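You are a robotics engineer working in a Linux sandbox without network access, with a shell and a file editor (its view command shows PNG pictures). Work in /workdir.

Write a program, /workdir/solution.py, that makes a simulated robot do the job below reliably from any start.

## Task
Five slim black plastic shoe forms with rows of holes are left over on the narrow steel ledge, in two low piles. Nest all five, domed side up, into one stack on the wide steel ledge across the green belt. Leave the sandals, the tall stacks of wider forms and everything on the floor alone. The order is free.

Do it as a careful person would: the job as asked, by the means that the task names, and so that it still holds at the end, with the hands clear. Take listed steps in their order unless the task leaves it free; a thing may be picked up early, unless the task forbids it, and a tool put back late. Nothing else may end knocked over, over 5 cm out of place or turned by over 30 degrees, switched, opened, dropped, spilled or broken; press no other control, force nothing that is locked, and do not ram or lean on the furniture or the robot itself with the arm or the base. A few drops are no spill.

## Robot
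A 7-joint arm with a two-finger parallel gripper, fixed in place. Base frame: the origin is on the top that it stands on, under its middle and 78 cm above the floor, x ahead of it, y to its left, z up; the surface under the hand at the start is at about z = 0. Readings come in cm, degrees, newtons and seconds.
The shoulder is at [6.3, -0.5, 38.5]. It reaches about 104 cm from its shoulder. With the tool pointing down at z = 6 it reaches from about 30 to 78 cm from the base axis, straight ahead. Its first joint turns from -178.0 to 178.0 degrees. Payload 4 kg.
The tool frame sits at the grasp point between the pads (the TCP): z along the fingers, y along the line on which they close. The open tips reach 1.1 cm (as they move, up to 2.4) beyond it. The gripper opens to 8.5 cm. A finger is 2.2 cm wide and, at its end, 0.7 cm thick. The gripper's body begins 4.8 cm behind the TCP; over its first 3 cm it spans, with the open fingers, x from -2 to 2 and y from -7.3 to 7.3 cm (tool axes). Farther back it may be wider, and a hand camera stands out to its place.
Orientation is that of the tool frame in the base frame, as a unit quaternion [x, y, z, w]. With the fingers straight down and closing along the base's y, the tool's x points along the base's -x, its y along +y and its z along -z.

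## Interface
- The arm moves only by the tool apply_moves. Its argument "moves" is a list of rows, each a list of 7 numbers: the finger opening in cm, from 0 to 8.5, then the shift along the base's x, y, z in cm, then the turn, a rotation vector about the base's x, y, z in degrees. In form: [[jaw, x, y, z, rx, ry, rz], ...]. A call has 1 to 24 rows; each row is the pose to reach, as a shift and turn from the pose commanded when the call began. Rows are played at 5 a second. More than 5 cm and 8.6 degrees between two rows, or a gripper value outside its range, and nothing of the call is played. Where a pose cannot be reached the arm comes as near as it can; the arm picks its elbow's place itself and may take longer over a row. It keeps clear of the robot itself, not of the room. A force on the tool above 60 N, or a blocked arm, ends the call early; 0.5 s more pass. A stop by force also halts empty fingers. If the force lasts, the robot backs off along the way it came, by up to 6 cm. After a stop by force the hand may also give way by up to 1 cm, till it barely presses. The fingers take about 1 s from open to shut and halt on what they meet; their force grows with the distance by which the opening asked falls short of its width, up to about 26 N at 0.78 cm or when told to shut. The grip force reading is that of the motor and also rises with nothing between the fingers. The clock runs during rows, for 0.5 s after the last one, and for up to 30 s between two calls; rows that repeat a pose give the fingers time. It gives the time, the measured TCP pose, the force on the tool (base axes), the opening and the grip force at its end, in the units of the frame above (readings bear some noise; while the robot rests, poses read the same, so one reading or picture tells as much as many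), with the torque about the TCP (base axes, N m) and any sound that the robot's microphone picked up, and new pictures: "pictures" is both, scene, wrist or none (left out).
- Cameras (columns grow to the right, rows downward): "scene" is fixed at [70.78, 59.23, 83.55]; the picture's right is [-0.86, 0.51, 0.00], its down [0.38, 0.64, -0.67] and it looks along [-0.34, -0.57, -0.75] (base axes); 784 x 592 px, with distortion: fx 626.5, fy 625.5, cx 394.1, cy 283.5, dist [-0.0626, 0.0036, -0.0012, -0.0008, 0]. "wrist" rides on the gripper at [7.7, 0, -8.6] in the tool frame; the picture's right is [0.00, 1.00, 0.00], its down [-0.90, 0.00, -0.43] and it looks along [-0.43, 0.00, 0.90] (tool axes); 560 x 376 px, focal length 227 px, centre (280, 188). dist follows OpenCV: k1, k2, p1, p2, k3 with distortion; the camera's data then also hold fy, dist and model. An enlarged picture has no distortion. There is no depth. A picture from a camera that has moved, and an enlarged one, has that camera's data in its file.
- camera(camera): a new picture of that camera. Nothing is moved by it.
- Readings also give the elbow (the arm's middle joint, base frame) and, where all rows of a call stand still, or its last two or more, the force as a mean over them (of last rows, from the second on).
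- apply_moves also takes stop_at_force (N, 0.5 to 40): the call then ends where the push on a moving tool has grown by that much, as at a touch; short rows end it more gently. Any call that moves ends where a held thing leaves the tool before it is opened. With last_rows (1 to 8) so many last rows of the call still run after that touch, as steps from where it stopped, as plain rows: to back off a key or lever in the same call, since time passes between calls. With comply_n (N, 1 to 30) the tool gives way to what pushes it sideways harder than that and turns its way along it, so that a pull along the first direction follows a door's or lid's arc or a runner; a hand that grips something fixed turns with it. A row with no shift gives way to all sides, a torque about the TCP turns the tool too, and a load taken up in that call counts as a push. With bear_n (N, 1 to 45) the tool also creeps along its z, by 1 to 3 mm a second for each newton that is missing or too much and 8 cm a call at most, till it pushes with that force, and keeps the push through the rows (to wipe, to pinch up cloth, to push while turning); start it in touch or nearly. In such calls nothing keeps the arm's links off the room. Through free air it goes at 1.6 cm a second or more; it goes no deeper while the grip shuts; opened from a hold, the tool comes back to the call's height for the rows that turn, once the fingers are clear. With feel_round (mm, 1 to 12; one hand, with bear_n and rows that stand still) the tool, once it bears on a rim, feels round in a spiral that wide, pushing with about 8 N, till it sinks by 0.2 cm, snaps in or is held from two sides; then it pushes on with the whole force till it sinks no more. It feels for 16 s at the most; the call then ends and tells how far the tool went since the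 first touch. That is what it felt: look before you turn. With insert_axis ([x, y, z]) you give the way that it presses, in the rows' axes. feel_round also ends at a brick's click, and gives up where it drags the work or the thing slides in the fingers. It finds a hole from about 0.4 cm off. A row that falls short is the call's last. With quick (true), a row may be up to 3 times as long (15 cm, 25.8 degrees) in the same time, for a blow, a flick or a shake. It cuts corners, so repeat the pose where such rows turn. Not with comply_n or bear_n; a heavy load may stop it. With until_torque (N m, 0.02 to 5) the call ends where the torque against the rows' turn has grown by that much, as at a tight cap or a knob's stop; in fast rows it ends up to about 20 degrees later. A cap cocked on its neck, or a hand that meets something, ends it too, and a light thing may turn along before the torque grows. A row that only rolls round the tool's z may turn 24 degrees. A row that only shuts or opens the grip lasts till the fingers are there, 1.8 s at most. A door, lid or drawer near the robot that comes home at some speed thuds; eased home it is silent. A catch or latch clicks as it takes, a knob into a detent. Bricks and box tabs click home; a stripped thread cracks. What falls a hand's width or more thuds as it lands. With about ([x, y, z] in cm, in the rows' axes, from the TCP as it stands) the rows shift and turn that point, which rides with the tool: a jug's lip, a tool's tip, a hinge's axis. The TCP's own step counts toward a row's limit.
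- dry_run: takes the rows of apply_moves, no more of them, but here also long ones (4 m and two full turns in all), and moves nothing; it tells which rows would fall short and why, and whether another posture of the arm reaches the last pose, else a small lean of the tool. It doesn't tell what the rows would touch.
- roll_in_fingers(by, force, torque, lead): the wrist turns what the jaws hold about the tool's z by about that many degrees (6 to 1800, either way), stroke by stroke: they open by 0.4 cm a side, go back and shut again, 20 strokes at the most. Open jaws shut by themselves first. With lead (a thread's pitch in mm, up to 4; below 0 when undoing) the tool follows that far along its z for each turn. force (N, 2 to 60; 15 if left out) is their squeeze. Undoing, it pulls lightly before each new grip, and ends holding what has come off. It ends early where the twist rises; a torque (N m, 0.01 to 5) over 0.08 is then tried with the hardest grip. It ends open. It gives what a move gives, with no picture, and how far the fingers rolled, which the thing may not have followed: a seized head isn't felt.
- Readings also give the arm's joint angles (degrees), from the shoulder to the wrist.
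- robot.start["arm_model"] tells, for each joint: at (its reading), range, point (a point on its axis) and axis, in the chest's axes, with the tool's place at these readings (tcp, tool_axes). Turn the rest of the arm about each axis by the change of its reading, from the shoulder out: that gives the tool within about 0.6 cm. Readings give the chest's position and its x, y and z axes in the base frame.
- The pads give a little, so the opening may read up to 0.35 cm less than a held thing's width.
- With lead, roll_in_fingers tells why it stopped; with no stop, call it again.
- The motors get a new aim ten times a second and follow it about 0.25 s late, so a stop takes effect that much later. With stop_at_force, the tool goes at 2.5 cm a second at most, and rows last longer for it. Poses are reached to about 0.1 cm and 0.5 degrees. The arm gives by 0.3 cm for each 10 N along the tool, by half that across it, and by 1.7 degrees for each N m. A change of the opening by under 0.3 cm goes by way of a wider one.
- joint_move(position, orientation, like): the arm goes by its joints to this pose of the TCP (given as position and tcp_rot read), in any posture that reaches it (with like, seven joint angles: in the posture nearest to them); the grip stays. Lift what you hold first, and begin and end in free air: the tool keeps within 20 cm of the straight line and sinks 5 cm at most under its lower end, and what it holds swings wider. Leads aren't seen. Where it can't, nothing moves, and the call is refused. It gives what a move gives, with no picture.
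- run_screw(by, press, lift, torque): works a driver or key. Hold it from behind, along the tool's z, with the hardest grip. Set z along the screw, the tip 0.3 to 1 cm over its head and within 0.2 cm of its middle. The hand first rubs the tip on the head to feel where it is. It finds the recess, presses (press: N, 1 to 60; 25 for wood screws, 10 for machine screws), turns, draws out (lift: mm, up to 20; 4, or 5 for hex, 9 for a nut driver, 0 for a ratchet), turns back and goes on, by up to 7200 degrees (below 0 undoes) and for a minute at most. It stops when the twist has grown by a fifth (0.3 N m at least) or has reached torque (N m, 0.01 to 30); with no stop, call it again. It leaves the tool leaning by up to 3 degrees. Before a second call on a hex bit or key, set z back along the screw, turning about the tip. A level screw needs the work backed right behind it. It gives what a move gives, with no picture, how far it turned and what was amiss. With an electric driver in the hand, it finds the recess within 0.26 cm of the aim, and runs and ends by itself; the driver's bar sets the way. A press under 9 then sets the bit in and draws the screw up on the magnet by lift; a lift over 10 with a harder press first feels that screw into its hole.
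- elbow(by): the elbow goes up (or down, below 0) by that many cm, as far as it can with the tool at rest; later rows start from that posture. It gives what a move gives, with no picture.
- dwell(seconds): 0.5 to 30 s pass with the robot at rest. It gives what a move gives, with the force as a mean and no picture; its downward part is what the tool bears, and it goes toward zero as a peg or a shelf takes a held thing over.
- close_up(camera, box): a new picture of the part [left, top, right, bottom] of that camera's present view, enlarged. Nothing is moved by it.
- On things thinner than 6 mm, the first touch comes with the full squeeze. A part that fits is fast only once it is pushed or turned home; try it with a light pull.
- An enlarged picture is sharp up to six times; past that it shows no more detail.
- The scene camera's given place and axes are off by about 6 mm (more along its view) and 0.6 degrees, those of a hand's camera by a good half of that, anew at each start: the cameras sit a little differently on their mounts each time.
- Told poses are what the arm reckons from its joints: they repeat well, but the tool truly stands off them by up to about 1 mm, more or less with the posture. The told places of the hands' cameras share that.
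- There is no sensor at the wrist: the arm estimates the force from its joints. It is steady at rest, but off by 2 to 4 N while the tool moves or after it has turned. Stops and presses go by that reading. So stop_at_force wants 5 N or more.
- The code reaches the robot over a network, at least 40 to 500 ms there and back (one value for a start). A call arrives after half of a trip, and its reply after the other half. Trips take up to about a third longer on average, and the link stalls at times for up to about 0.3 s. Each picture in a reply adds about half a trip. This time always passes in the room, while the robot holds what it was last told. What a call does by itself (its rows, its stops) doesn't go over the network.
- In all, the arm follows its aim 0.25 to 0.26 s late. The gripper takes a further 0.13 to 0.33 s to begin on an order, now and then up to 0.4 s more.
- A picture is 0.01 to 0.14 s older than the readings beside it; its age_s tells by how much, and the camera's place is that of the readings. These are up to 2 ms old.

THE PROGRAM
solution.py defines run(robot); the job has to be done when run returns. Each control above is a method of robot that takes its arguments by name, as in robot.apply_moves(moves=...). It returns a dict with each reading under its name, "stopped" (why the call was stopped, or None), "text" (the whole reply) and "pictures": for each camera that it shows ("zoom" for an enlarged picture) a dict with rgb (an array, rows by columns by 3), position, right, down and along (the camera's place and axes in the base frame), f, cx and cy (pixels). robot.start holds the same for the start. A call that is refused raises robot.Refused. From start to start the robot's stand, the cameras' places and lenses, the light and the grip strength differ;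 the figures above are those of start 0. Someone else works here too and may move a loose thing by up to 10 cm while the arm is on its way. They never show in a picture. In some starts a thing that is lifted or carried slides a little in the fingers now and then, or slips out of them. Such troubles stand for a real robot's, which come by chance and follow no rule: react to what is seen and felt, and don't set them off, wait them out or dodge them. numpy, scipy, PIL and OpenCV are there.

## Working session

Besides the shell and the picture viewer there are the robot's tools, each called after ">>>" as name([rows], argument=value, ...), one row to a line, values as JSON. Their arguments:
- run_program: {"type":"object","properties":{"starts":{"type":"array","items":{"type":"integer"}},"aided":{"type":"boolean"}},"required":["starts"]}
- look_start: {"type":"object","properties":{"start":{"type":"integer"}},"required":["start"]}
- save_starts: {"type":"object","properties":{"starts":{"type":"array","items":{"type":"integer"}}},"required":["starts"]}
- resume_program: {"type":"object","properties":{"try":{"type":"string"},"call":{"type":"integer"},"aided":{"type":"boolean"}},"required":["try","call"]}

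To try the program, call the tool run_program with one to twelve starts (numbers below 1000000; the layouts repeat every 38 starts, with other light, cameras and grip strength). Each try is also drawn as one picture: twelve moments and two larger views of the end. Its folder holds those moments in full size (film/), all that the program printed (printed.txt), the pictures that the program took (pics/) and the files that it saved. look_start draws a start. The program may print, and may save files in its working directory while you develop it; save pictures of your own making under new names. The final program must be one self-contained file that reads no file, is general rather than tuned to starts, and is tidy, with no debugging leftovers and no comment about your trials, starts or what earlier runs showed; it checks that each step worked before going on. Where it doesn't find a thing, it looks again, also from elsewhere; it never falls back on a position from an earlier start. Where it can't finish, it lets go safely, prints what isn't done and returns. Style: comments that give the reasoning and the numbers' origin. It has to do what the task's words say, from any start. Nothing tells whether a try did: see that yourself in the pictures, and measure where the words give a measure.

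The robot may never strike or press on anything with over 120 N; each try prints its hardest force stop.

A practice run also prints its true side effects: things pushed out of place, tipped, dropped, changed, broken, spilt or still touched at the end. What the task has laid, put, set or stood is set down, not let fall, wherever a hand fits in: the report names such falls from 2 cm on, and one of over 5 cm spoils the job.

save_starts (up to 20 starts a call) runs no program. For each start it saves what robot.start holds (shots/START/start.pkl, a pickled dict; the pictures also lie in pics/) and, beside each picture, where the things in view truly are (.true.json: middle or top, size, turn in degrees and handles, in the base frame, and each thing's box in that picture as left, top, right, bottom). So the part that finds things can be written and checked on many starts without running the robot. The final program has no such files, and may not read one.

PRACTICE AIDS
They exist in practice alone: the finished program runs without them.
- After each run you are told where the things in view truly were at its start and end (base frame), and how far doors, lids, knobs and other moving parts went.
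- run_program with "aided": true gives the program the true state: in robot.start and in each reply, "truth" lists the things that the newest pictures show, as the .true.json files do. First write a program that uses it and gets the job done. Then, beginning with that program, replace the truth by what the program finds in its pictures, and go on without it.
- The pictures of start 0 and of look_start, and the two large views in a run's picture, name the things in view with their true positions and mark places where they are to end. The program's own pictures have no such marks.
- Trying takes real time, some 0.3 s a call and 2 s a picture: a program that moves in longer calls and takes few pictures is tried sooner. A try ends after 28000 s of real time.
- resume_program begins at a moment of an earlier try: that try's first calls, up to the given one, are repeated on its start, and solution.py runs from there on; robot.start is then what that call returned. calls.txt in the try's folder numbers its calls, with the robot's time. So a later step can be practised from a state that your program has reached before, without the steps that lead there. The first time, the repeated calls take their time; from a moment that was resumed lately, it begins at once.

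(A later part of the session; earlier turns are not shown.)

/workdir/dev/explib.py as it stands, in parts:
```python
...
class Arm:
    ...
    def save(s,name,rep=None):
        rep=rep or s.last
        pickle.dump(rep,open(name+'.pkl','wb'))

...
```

View /tmp/v/c.png

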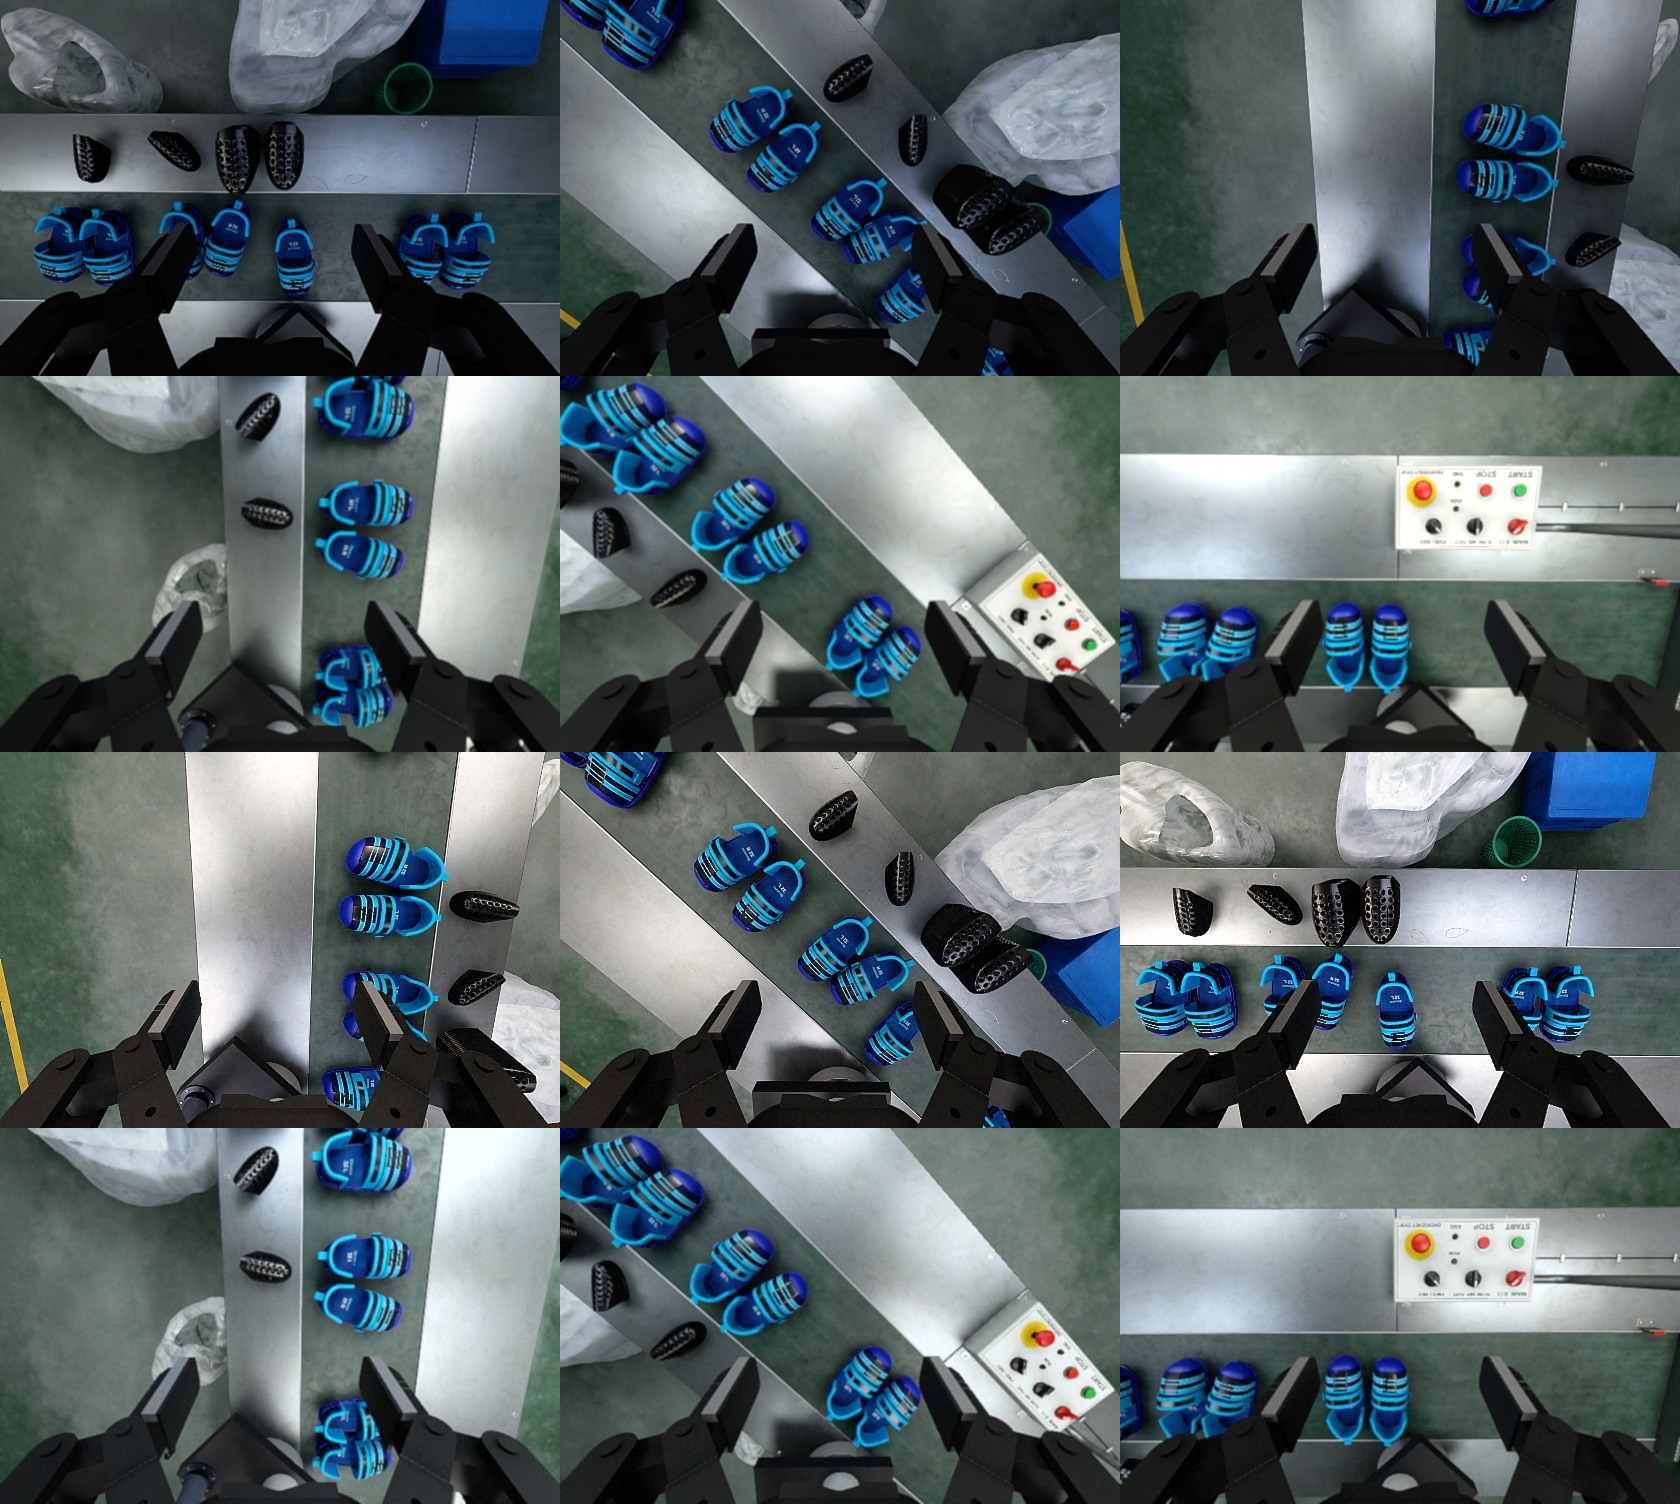

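View /tmp/v/d.png

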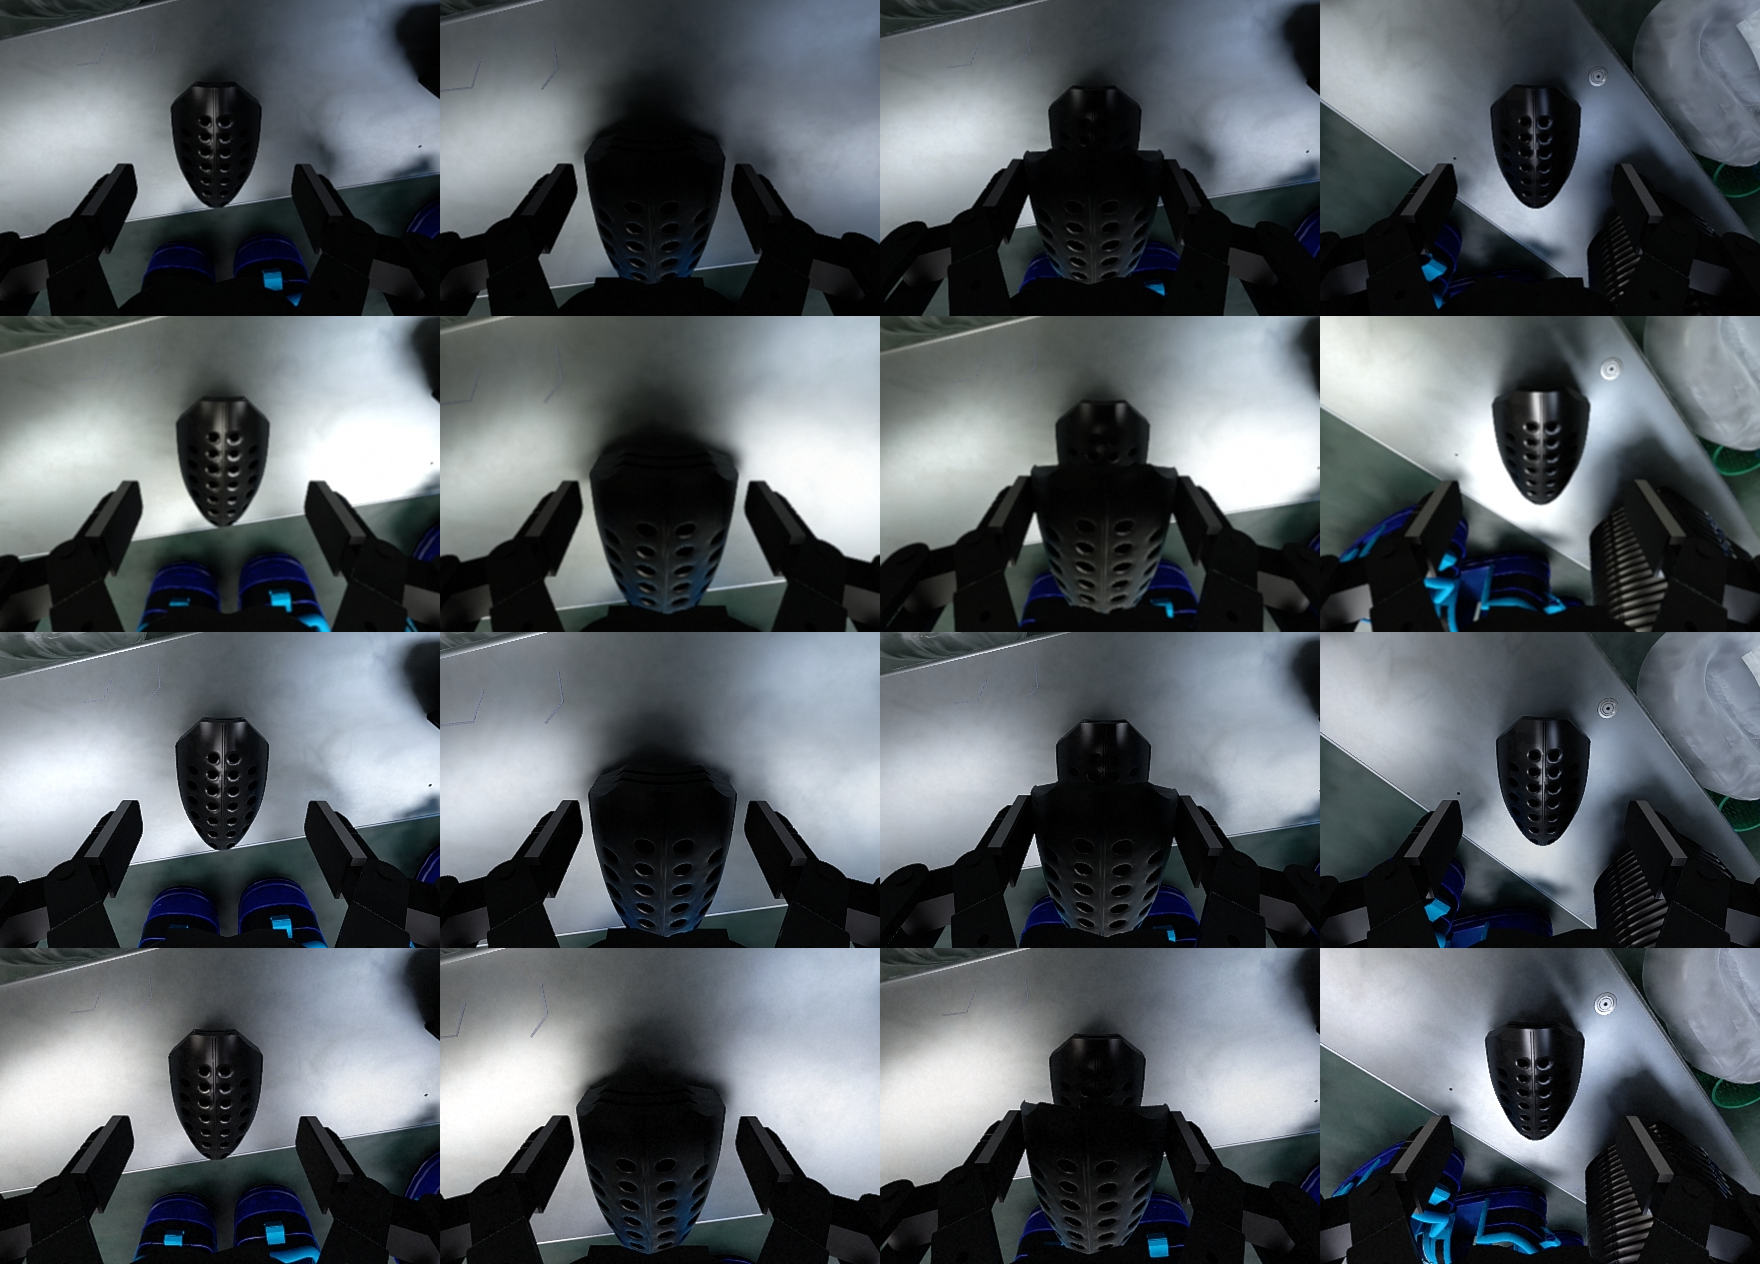

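```bash
cd /workdir; ls; ls dev dev/parts runs; cat dev/parts/m0.py; cat dev/e6.py
```

```text
dev
pics
runs
shots
solution.py
start0
dev:
e1.py
e2.py
e3.py
e4.py
e5.py
e6.py
explib.py
fitshape.py
lib2.py
parts

dev/parts:
m0.py

runs:
003_start0
004_start0
005_start0
005_start1
005_start2
005_start3
006_start0
006_start2
007_start0
007_start2
007_start4
007_start5
008_start10
008_start11
008_start12
008_start13
008_start14
008_start6
008_start7
008_start8
008_start9
import numpy as np, cv2, pickle
from scipy.spatial.transform import Rotation
def wrap(a): return (a+180.0)%360.0-180.0
def unit(d): return np.array([np.cos(np.radians(d)),np.sin(np.radians(d))])
def bearing(v): return float(np.degrees(np.arctan2(v[1],v[0])))
def turn(v): return Rotation.from_rotvec(v,degrees=True).as_matrix()
def hand(heading,lean=(0,0)):
    return turn([lean[1],-lean[0],0])@turn([0,0,heading])@np.diag([-1.,1,-1])
def heading_and_lean(R):
    z=R[:,2]; lean=np.degrees(np.arccos(np.clip(-z[2],-1,1)))*z[:2]/max(np.hypot(*z[:2]),1e-9)
    return bearing(-(turn([lean[1],-lean[0],0]).T@R)[:,0]),lean
AXIS=np.array([6.,0.]); SH=np.array([6,0,38.5])
class Arm:
    def __init__(s,robot):
        s.robot=robot; s.reply=robot.start; s.jaw=8.5; s.sync()
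    def sync(s):
        s.p=np.array(s.reply['position'],float); s.R=Rotation.from_quat(s.reply['tcp_rot']).as_matrix()
    def play(s,poses,step=4.0,jaw=None,hold=0,pictures=None,**kw):
        if jaw is not None: s.jaw=jaw
        rows=[]; p,R=s.p,s.R
        for q,Q in poses:
            q=np.array(q,float); rv=Rotation.from_matrix(Q@R.T).as_rotvec(degrees=True)
            n=int(max(1,np.ceil(np.linalg.norm(q-p)/step),np.ceil(np.linalg.norm(rv)/7.5)))
            rows+=[(p+(q-p)*t,turn(rv*t)@R) for t in np.arange(1,n+1)/n]; p,R=q,Q
        rows+=[rows[-1]]*hold
        while rows:
            part,rows=rows[:22],rows[22:]
            mv=[[s.jaw,*(q-s.p),*Rotation.from_matrix(Q@s.R.T).as_rotvec(degrees=True)] for q,Q in part]
            k=dict(kw)
            if pictures and not rows: k['pictures']=pictures
            s.reply=s.robot.apply_moves(moves=np.round(mv,3).tolist(),**k)
            s.p,s.R=part[-1]
            if s.reply['stopped']: s.sync(); return False
        return True
    def travel(s,p,R,**kw):
        p=np.array(p,float); h0,l0=heading_and_lean(s.R); h1,l1=heading_and_lean(R)
        daz=wrap(bearing((p-31*R[:,2])[:2]-AXIS)-bearing((s.p-31*s.R[:,2])[:2]-AXIS))
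        j7=s.reply['joint angles'][6]; dh=wrap(j7+h1-h0-daz)-j7+daz
        a0,a1=bearing(s.p[:2]-AXIS),bearing(p[:2]-AXIS); r0,r1=np.hypot(*(s.p[:2]-AXIS)),np.hypot(*(p[:2]-AXIS))
        L=np.sqrt((r1-r0)**2+(np.radians(a1-a0)*max(r0,r1))**2+(p[2]-s.p[2])**2)
        n=int(max(1,np.ceil(L/3.9),np.ceil(np.hypot(dh,np.hypot(*(l1-l0)))/7.2)))
        return s.play([(np.r_[AXIS+(r0+(r1-r0)*t)*unit(a0+(a1-a0)*t),s.p[2]+(p[2]-s.p[2])*t],hand(h0+dh*t,l0+(l1-l0)*t)) for t in np.arange(1,n+1)/n],**kw)
def run(robot):
    a=Arm(robot); data=[]
    def keep(tag):
        r=a.reply; data.append((tag,r))
        if r['stopped'] or np.linalg.norm(a.p-r['position'])>0.4: print(tag,r['stopped'],a.p.round(1),r['position'])
    T=[x for x in robot.start['truth'] if x['name'].startswith('slim')]
    keep('start')
    side=1 if a.p[1]>0 else -1
    for az in (45*side,0,-45*side):
        a.travel(np.r_[AXIS+48*unit(az),48],hand(az+180,15*unit(az)),hold=1,pictures='wrist'); keep('survey')
    for f in (T[0],T[3]):
        toe=f['yaw']+90; c=np.array(f['centre'][:2]); g=np.r_[c-1.8*unit(toe),f['foot_top_z'][0]+1.05]
        def lean(p,h):
            for k in sorted(range(-40,41,2),key=abs):
                R=hand(h,k*unit(h))
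                if np.linalg.norm(p-31*R[:,2]-SH)<72.3: return R
        p=g+[0,0,18]; a.travel(p,lean(p,toe),hold=1,pictures='wrist'); keep('high')
        if f is T[0]:
            az=bearing(c-AXIS)
            for rel in (100,180,260):
                R=hand(az+rel,12*unit(az)); p=np.r_[c,3]-R@np.array([7.7,0,-8.6])-22*(R@[-0.43,0,0.9]); p[2]=max(p[2],15)
                a.travel(p,R,hold=1,pictures='wrist'); keep('calib')
        R=lean(g,toe); p=g+[0,0,7]
        a.travel(g+[0,0,13],lean(g+[0,0,13],toe))
        a.play([(p,R)],hold=1,pictures='wrist'); keep('pre')
        if f is T[0]:
            now=[x for x in a.reply['truth'] if x['name'].startswith('slim') and np.linalg.norm(np.array(x['centre'])-f['centre'])<0.3]
            if now:
                a.play([(g,R)],step=2,pictures='wrist'); keep('down')
                a.play([(g,R)],jaw=0,hold=2); a.play([(g+[0,0,6],R)],step=2,pictures='wrist'); keep('held')
                a.play([(g+[0,0,0.1],R)],step=1.5,stop_at_force=6); a.play([(a.p,R)],jaw=8.5,hold=2)
        a.play([(g+[0,0,18],lean(g+[0,0,18],toe))])
    pickle.dump(data,open('data.pkl','wb'))
```

```bash
cd /workdir; cat dev/fitshape.py; ls runs/003_start0 | head -80; cat shots/0/pics/000_scene.true.json | head -80
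```

```text
import pickle,numpy as np,cv2
from scipy.spatial.transform import Rotation as Rot
from scipy.optimize import least_squares
from scipy.spatial import ConvexHull
from scipy import ndimage as ndi
D='/workdir/runs/003_start0/'
views=[]
for k in range(9):
    z=pickle.load(open(D+f'z{k}.pkl','rb'))['pictures']['zoom']; v=pickle.load(open(D+f'v{k}.pkl','rb'))
    g=cv2.GaussianBlur(z['rgb'].astype(np.float32).mean(2),(0,0),0.7)
    m=g<52
    m=ndi.binary_closing(m,iterations=2)
    lab,n=ndi.label(m); sz=ndi.sum(m,lab,range(1,n+1)); m=ndi.binary_fill_holes(lab==1+np.argmax(sz))
    cs,_=cv2.findContours(m.astype(np.uint8),cv2.RETR_EXTERNAL,cv2.CHAIN_APPROX_NONE)
    c=max(cs,key=len)[:,0].astype(float)
    hull=cv2.convexHull(c.astype(np.float32))
    keep=np.array([cv2.pointPolygonTest(hull,tuple(map(float,p)),True)<2.0 for p in c])
    c=c[keep&(c[:,1]>3)&(c[:,1]<372)][::4]
    views.append((z,c,Rot.from_quat(v['tcp_rot']).as_matrix()))
def shape(s):
    W,yt,yr0,yr1,H1,H0,p,q,a,e,b,f,tap=s
    u=np.r_[0,1e-3,np.linspace(0.07,1,45)**2]
    y=yt-u*(yt-yr1); d=yt-y
    w=W*(1-np.clip(1-d/a,0,1)**e)**(1/e)*(1+tap*(y-yr0))
    h=(H0+(H1-H0)*u)*(1-np.clip(1-d/b,0,1)**f)**(1/f)
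    t=np.linspace(0,1,25)
    # each station is kept from the rear cut upward
    zc=np.clip((yr0-y)/(yr0-yr1),0,1)*s_cut[0]
    t0=np.arcsin(np.clip(zc/np.maximum(h,1e-6),0,1)**(q/2))
    th=t0[:,None]+(np.pi/2-t0[:,None])*t[None]
    X=w[:,None]*np.abs(np.cos(th))**(2/p); Z=h[:,None]*np.sin(th)**(2/q); Y=y[:,None]+0*X
    P=np.c_[X.ravel(),Y.ravel(),Z.ravel()]
    P=np.r_[P,[[W*1.0,yr0,0]]]
    return np.r_[P,P*[-1,1,1]]
s_cut=[4.0]
def cam(z,R,e):
    dR=R@Rot.from_rotvec(e[3:],degrees=True).as_matrix()@R.T
    return z['position']+R@e[:3], np.array([dR@z['right'],dR@z['down'],dR@z['along']])
def sd(uv,c):
    h=ConvexHull(uv); return (c@h.equations[:,:2].T+h.equations[:,2]).max(1),uv[h.vertices]
def res(x,draw=False):
    s=x[:13]; s_cut[0]=x[13]; e=x[14:20]; px,py,yaw=x[20:23]; step=x[23]
    P=shape(s); P=np.r_[P[P[:,2]<0.3],P+[0,0,2*step]]
    P=P@Rot.from_euler('z',yaw,degrees=True).as_matrix().T+[px,py,0]
    out=[];ims=[]
    for z,c,R in views:
        o,A=cam(z,R,e); Q=(P-o)@A.T; uv=Q[:,:2]/Q[:,2:]*z['f']+[z['cx']-0.5,z['cy']-0.5]
        r,h=sd(uv,c); out.append(r+0.5)
        if draw:
            im=(255*(z['rgb'][...,::-1]/255.)**0.6).astype(np.uint8).copy()
            cv2.polylines(im,[np.int32(h*16)],True,(0,0,255),1,cv2.LINE_AA,4); ims.append(im)
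    if draw: cv2.imwrite('/tmp/v/c.png',np.vstack([np.hstack(ims[i*3:i*3+3]) for i in range(3)]))
    return np.r_[np.concatenate(out),e[:3]/0.3,e[3:]/0.35,(px-74.07)/0.03,(py+1.68)/0.03,(step-0.62)/0.005]
x0=np.r_[3.2,6,-3,-6,4.7,2.6,2.3,2.3,6,2,1.5,2,0,4.0,np.zeros(6),74.07,-1.68,33,0.62]
r=least_squares(res,x0,loss='soft_l1',f_scale=1,diff_step=None,x_scale=np.r_[[0.1]*12,0.01,0.1,[0.1]*6,.1,.1,.3,.01],max_nfev=80,bounds=(np.r_[2,4,-5,-8,3,1,1.1,1.1,2,1.2,0.3,1.1,-.1,2,[-3]*6,70,-5,20,.5],np.r_[4.5,8,0,-5.01,6,5,6,6,12,5,5,6,.1,5,[3]*6,80,5,45,.7]))
np.set_printoptions(precision=3,suppress=True)
print(dict(zip('W,yt,yr0,yr1,H1,H0,p,q,a,e,b,f,tap,cut'.split(','),r.x[:14].round(3).tolist())),r.x[14:],np.sqrt(np.mean(r.fun**2)),np.median(abs(r.fun)))
res(r.x,True)
P=shape(r.x[:13]); print(P.min(0),P.max(0))
for y in (-4,-3,-2,-1,0,1,2,3,4,5):
    ys=P[np.argmin(abs(P[:,1]-y)),1]; Q=P[(P[:,1]==ys)&(P[:,0]>=0)]; Q=Q[np.argsort(Q[:,2])]
    print(round(ys,2),'h',Q[:,2].max().round(2),np.interp([0,.3,.6,1,1.5,2,2.5,3,3.5],Q[:,2],Q[:,0]))
calls.txt
film
film.png
pics
printed.txt
solution.py
v0.pkl
v1.pkl
v2.pkl
v3.pkl
v4.pkl
v5.pkl
v6.pkl
v7.pkl
v8.pkl
z0.pkl
z1.pkl
z2.pkl
z3.pkl
z4.pkl
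z5.pkl
z6.pkl
z7.pkl
z8.pkl
{"time_s": 0.0, "things": [{"name": "slim shoe form", "centre": [74.1, -1.7, 3.6], "size": [7.5, 12.1, 4.7], "yaw": 33.0, "tilt": 0, "foot_top_z": [1.2, 5.9], "box": [130, 352, 210, 413]}, {"name": "slim shoe form", "centre": [74.1, -1.7, 2.9], "size": [7.5, 12.1, 4.7], "yaw": 33.0, "tilt": 0, "foot_top_z": [0.6, 5.3], "box": [143, 361, 211, 415]}, {"name": "slim shoe form", "centre": [74.0, -1.7, 2.3], "size": [7.5, 12.1, 4.7], "yaw": 33.0, "tilt": 0, "foot_top_z": [0.0, 4.7], "box": [144, 390, 212, 417]}, {"name": "slim shoe form", "centre": [60.1, -18.5, 3.0], "size": [7.5, 12.1, 4.7], "yaw": 92.0, "tilt": 0, "foot_top_z": [0.6, 5.3], "box": [181, 264, 256, 307]}, {"name": "slim shoe form", "centre": [60.0, -18.5, 2.3], "size": [7.5, 12.1, 4.7], "yaw": 92.0, "tilt": 0, "foot_top_z": [0.0, 4.7], "box": [184, 270, 257, 310]}, {"name": "sandal strap", "centre": [54.7, 14.1, 5.7], "handles": [[51.2, 10.9, 4.0]], "moves": "turns", "axis": [-0.68, 0.73, 0.0], "pivot": [59.0, 16.6, 2.5], "now": -0.0, "shut_open": [0.0, 125.0], "box": [309, 372, 350, 440]}, {"name": "sandal strap", "centre": [64.6, 22.4, 5.7], "handles": [[68.9, 24.6, 4.0]], "moves": "turns", "axis": [0.47, -0.88, 0.0], "pivot": [61.0, 19.2, 2.5], "now": -0.0, "shut_open": [0.0, 125.0], "box": [262, 445, 323, 518]}, {"name": "sandal", "centre": [56.3, 12.9, 3.5], "size": [9.8, 22.6, 7.6], "yaw": 43.0, "tilt": 0, "foot_top_z": [-0.3, 7.3], "box": [243, 362, 392, 456]}, {"name": "sandal strap", "centre": [42.0, -1.4, 5.7], "handles": [[38.5, -4.7, 4.0]], "moves": "turns", "axis": [-0.68, 0.73, 0.0], "pivot": [46.2, 1.1, 2.5], "now": -0.0, "shut_open": [0.0, 125.0], "box": [340, 273, 374, 330]}, {"name": "sandal", "centre": [65.3, 20.5, 3.5], "size": [9.8, 22.6, 7.6], "yaw": 28.0, "tilt":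 0, "foot_top_z": [-0.3, 7.3], "box": [213, 420, 362, 541]}, {"name": "sandal", "centre": [43.5, -2.6, 3.5], "size": [9.8, 22.6, 7.6], "yaw": 43.0, "tilt": 0, "foot_top_z": [-0.3, 7.3], "box": [281, 266, 412, 345]}, {"name": "sandal strap", "centre": [35.3, -9.6, 5.7], "handles": [[39.7, -7.5, 4.0]], "moves": "turns", "axis": [0.44, -0.9, 0.0], "pivot": [31.5, -12.7, 2.5], "now": -0.0, "shut_open": [0.0, 125.0], "box": [348, 228, 390, 275]}]}
```

View /workdir/start0/pics/000_scene.png

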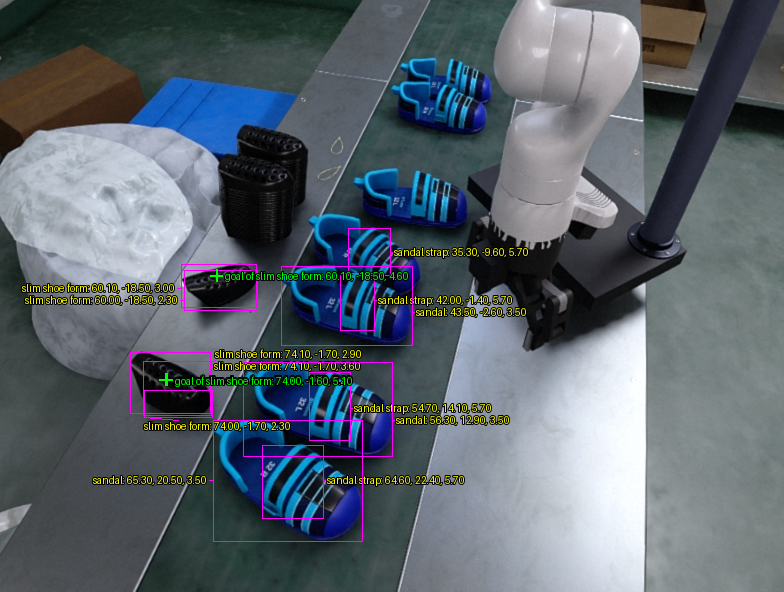

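```bash
cd /workdir; mkdir -p /tmp/v; cat > /tmp/v/m.py <<'E'
import pickle,numpy as np,cv2
D='/workdir/runs/003_start0/'
ims=[]
for k in range(9):
    z=pickle.load(open(D+f'z{k}.pkl','rb'))['pictures']['zoom']
    im=(255*(z['rgb'][...,::-1]/255.)**0.55).astype(np.uint8)
    print(im.shape,z['f'],z['position'],z['along'])
    ims.append(im)
cv2.imwrite('/tmp/v/a.png',np.vstack([np.hstack(ims[i*3:i*3+3]) for i in range(3)]))
E
python3 /tmp/v/m.py
```

```text
(376, 560, 3) 530.5 [72.91  0.2  26.88] [ 0.2346 -0.3629 -0.9018]
(376, 560, 3) 485.3 [67.23  9.01 20.95] [ 0.4177 -0.6487 -0.6362]
(376, 560, 3) 485.3 [61.62  0.53 20.85] [ 0.7603 -0.1322 -0.636 ]
(376, 560, 3) 517.6 [68.44 -2.28 25.69] [ 0.5217  0.1597 -0.8381]
(376, 560, 3) 499.5 [60.03 -7.72 19.53] [ 0.7756  0.3279 -0.5394]
(376, 560, 3) 597.3 [ 52.31 -12.73  14.43] [ 0.9028  0.4066 -0.1397]
(376, 560, 3) 490.9 [ 66.71 -14.41  19.55] [ 0.3563  0.7632 -0.5392]
(376, 560, 3) 514.5 [71.99 -6.22 25.76] [-0.1597  0.5187 -0.8398]
(376, 560, 3) 477.1 [ 75.87 -12.17  21.69] [-0.1603  0.5185 -0.84  ]
```

View /tmp/v/a.png

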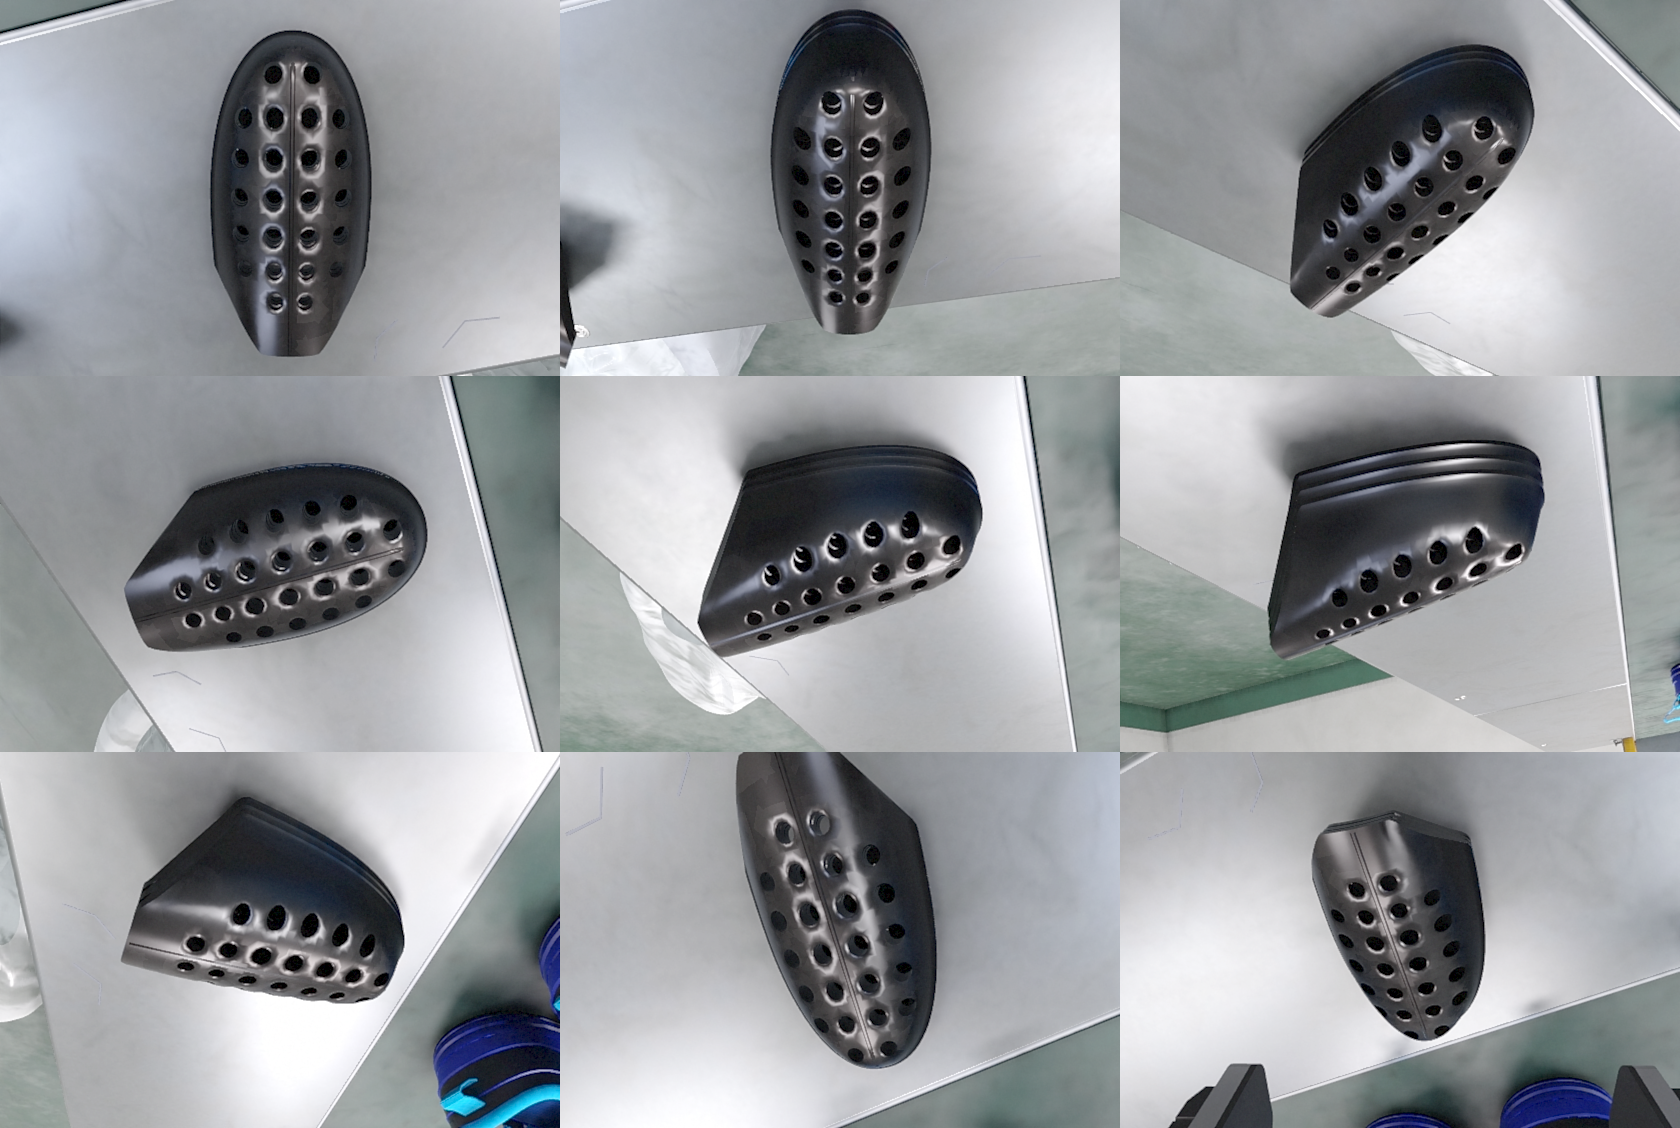

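```bash
cd /workdir/dev; cat > fitshape2.py <<'E'
import pickle,numpy as np,cv2
from scipy.spatial.transform import Rotation as Rot
from scipy.optimize import least_squares
from scipy.spatial import ConvexHull
from scipy import ndimage as ndi
D='/workdir/runs/003_start0/'
views=[]
for k in range(9):
    z=pickle.load(open(D+f'z{k}.pkl','rb'))['pictures']['zoom']; v=pickle.load(open(D+f'v{k}.pkl','rb'))
    g=cv2.GaussianBlur(z['rgb'].astype(np.float32).mean(2),(0,0),0.8)
    views.append([z,g,Rot.from_quat(v['tcp_rot']).as_matrix(),None])
names='W,yt,yr0,yr1,H1,H0,p,q,a,e,b,f,tap,cut,bow,lip'.split(',')
def shape(s):
    W,yt,yr0,yr1,H1,H0,p,q,a,e,b,f,tap,cut,bow,lip=s
    u=np.r_[0,1e-3,np.linspace(0.07,1,45)**2]
    y=yt-u*(yt-yr1); y=np.r_[y,yr0]; u=(yt-y)/(yt-yr1); d=yt-y
    w=W*(1-np.clip(1-d/a,0,1)**e)**(1/e)*(1+tap*(y-yr0))
    h=(H0+(H1-H0)*u+bow*u*(1-u))*(1-np.clip(1-d/b,0,1)**f)**(1/f)
    t=np.linspace(0,1,25)
    zc=np.clip((yr0-y)/(yr0-yr1),0,1)*cut
    t0=np.arcsin(np.clip(zc/np.maximum(h,1e-6),0,1)**(q/2))
    th=t0[:,None]+(np.pi/2-t0[:,None])*t[None]
    X=w[:,None]*np.abs(np.cos(th))**(2/p); Z=h[:,None]*np.sin(th)**(2/q); Y=y[:,None]+0*X
    P=np.c_[X.ravel(),Y.ravel(),Z.ravel()]
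    k=y>=yr0
    P=np.r_[P,np.c_[w[k],y[k],lip+0*y[k]]]
    return np.r_[P,P*[-1,1,1]]
def cam(z,R,e):
    dR=R@Rot.from_rotvec(e[3:],degrees=True).as_matrix()@R.T
    return z['position']+R@e[:3], np.array([dR@z['right'],dR@z['down'],dR@z['along']])
def outline(x,z,R):
    P=shape(x[:16]); e=x[16:22]; px,py,yaw,step=x[22:26]
    P=np.r_[P[P[:,2]<0.6],P+[0,0,2*step]]
    P=P@Rot.from_euler('z',yaw,degrees=True).as_matrix().T+[px,py,0]
    o,A=cam(z,R,e); Q=(P-o)@A.T; uv=Q[:,:2]/Q[:,2:]*z['f']+[z['cx']-0.5,z['cy']-0.5]
    return uv,ConvexHull(uv)
def measure(x,rng):
    for v in views:
        z,g,R,_=v; uv,h=outline(x,z,R); V=uv[h.vertices]; V=np.r_[V,V[:1]]
        L=np.r_[0,np.cumsum(np.linalg.norm(np.diff(V,axis=0),axis=1))]; s=np.arange(0,L[-1],4.)
        at=lambda s:np.c_[np.interp(s%L[-1],L,V[:,0]),np.interp(s%L[-1],L,V[:,1])]
        c=at(s); t=at(s+2)-at(s-2); t/=np.linalg.norm(t,axis=1)[:,None]; n=np.c_[t[:,1],-t[:,0]]
        o=np.arange(-rng,rng+.01,0.25); S=c[:,None]+o[None,:,None]*n[:,None]
        I=ndi.map_coordinates(g,[S[...,1],S[...,0]],order=3,mode='nearest'); G=np.gradient(I,axis=1)*4
        k=G.argmax(1); ok=(G.max(1)>4)&(k>0)&(k<len(o)-1)&(c[:,1]>3)&(c[:,1]<372)
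        v[3]=(c+o[k][:,None]*n)[ok]
def res(x):
    out=[]
    for z,g,R,c in views:
        uv,h=outline(x,z,R); out.append((c@h.equations[:,:2].T+h.equations[:,2]).max(1))
    e=x[16:22]
    return np.r_[np.concatenate(out),e[:3]/0.3,e[3:]/0.35,(x[22]-74.07)/0.03,(x[23]+1.68)/0.03]
x=np.r_[3.7,6,-3.3,-6.1,4.7,2.6,2.0,2.0,7,2,1.5,2,0,4.0,0,0.1,np.zeros(6),74.07,-1.68,33,0.62]
lo=np.r_[2,4,-5,-8,3,1,1.1,1.1,2,1.2,0.3,1.1,-.1,2,-2,0,[-3]*6,70,-5,20,.5]; hi=np.r_[4.5,8,0,-5.01,6,5,6,6,12,5,5,6,.1,5,2,.59,[3]*6,80,5,45,.7]
for rng in (14,8,5,3,3):
    measure(x,rng)
    r=least_squares(res,x,loss='soft_l1',f_scale=0.5,x_scale=np.r_[[0.1]*12,0.01,0.1,.1,.1,[0.1]*6,.1,.1,.3,.01],max_nfev=25,bounds=(lo,hi)); x=r.x
    print(rng,np.sqrt(np.mean(r.fun**2)),np.median(abs(r.fun)))
np.set_printoptions(precision=3,suppress=True)
print(dict(zip(names,x[:16].round(3).tolist())),x[16:])
np.save('shape.npy',x)
ims=[]
for z,g,R,c in views:
    uv,h=outline(x,z,R); im=(255*(z['rgb'][...,::-1]/255.)**0.6).astype(np.uint8).copy()
    cv2.polylines(im,[np.int32(uv[h.vertices]*16)],True,(0,0,255),1,cv2.LINE_AA,4); ims.append(im)
cv2.imwrite('/tmp/v/c.png',np.vstack([np.hstack(ims[i*3:i*3+3]) for i in range(3)]))
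P=shape(x[:16]); print(P.min(0),P.max(0))
for y in (-6,-5,-4,-3,-2,-1,0,1,2,3,4,5):
    ys=P[np.argmin(abs(P[:,1]-y)),1]; Q=P[(P[:,1]==ys)&(P[:,0]>=0)]; Q=Q[np.argsort(Q[:,2])]
    print(round(ys,2),'h',Q[:,2].max().round(2),np.interp([0,.3,.6,1,1.5,2,2.5,3,3.5,4,4.5],Q[:,2],Q[:,0]))
E
time python3 fitshape2.py
```

```text
14 2.3442324392291343 0.7928863059733544
8 1.9840817965784214 0.9112026185410116
5 1.6721378727215528 0.893139423126371
3 1.2033515615972985 0.7352676828961648
3 1.128496991555171 0.6422608024159331
{'W': 3.504, 'yt': 6.004, 'yr0': -3.35, 'yr1': -6.112, 'H1': 4.395, 'H0': 2.08, 'p': 2.166, 'q': 1.1, 'a': 10.556, 'e': 1.981, 'b': 1.217, 'f': 1.1, 'tap': 0.039, 'cut': 3.75, 'bow': 0.609, 'lip': 0.0} [ 0.424 -0.509  0.726 -0.412 -0.945 -0.172 74.187 -1.667 33.091  0.7  ]
[-3.594 -6.112  0.   ] [3.594 6.004 4.395]
-6.11 h 4.4 [1.343 1.343 1.343 1.343 1.343 1.343 1.343 1.343 1.343 1.073 0.   ]
-5.11 h 4.25 [2.303 2.303 2.303 2.303 2.303 2.303 2.24  1.924 1.524 0.92  0.   ]
-4.15 h 4.1 [3.004 3.004 3.004 3.004 2.819 2.566 2.273 1.919 1.456 0.642 0.   ]
-2.79 h 3.88 [3.528 3.429 3.311 3.136 2.888 2.602 2.266 1.849 1.259 0.    0.   ]
-1.94 h 3.74 [3.577 3.472 3.347 3.161 2.897 2.59  2.222 1.754 1.041 0.    0.   ]
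-1.13 h 3.59 [3.594 3.484 3.353 3.157 2.876 2.547 2.148 1.623 0.676 0.    0.   ]
-0.0 h 3.38 [3.563 3.446 3.306 3.096 2.793 2.435 1.984 1.349 0.    0.    0.   ]
1.03 h 3.18 [3.466 3.344 3.198 2.977 2.656 2.266 1.763 0.951 0.    0.    0.   ]
1.97 h 2.99 [3.308 3.183 3.033 2.805 2.469 2.054 1.487 0.    0.    0.    0.   ]
3.06 h 2.75 [3.01  2.885 2.735 2.504 2.159 1.716 1.044 0.    0.    0.    0.   ]
3.99 h 2.55 [2.624 2.505 2.362 2.139 1.8   1.342 0.441 0.    0.    0.    0.   ]
5.05 h 1.92 [1.91  1.791 1.643 1.403 0.986 0.    0.    0.    0.    0.    0.   ]
real	0m16.968s
user	0m26.086s
sys	0m0.072s
```

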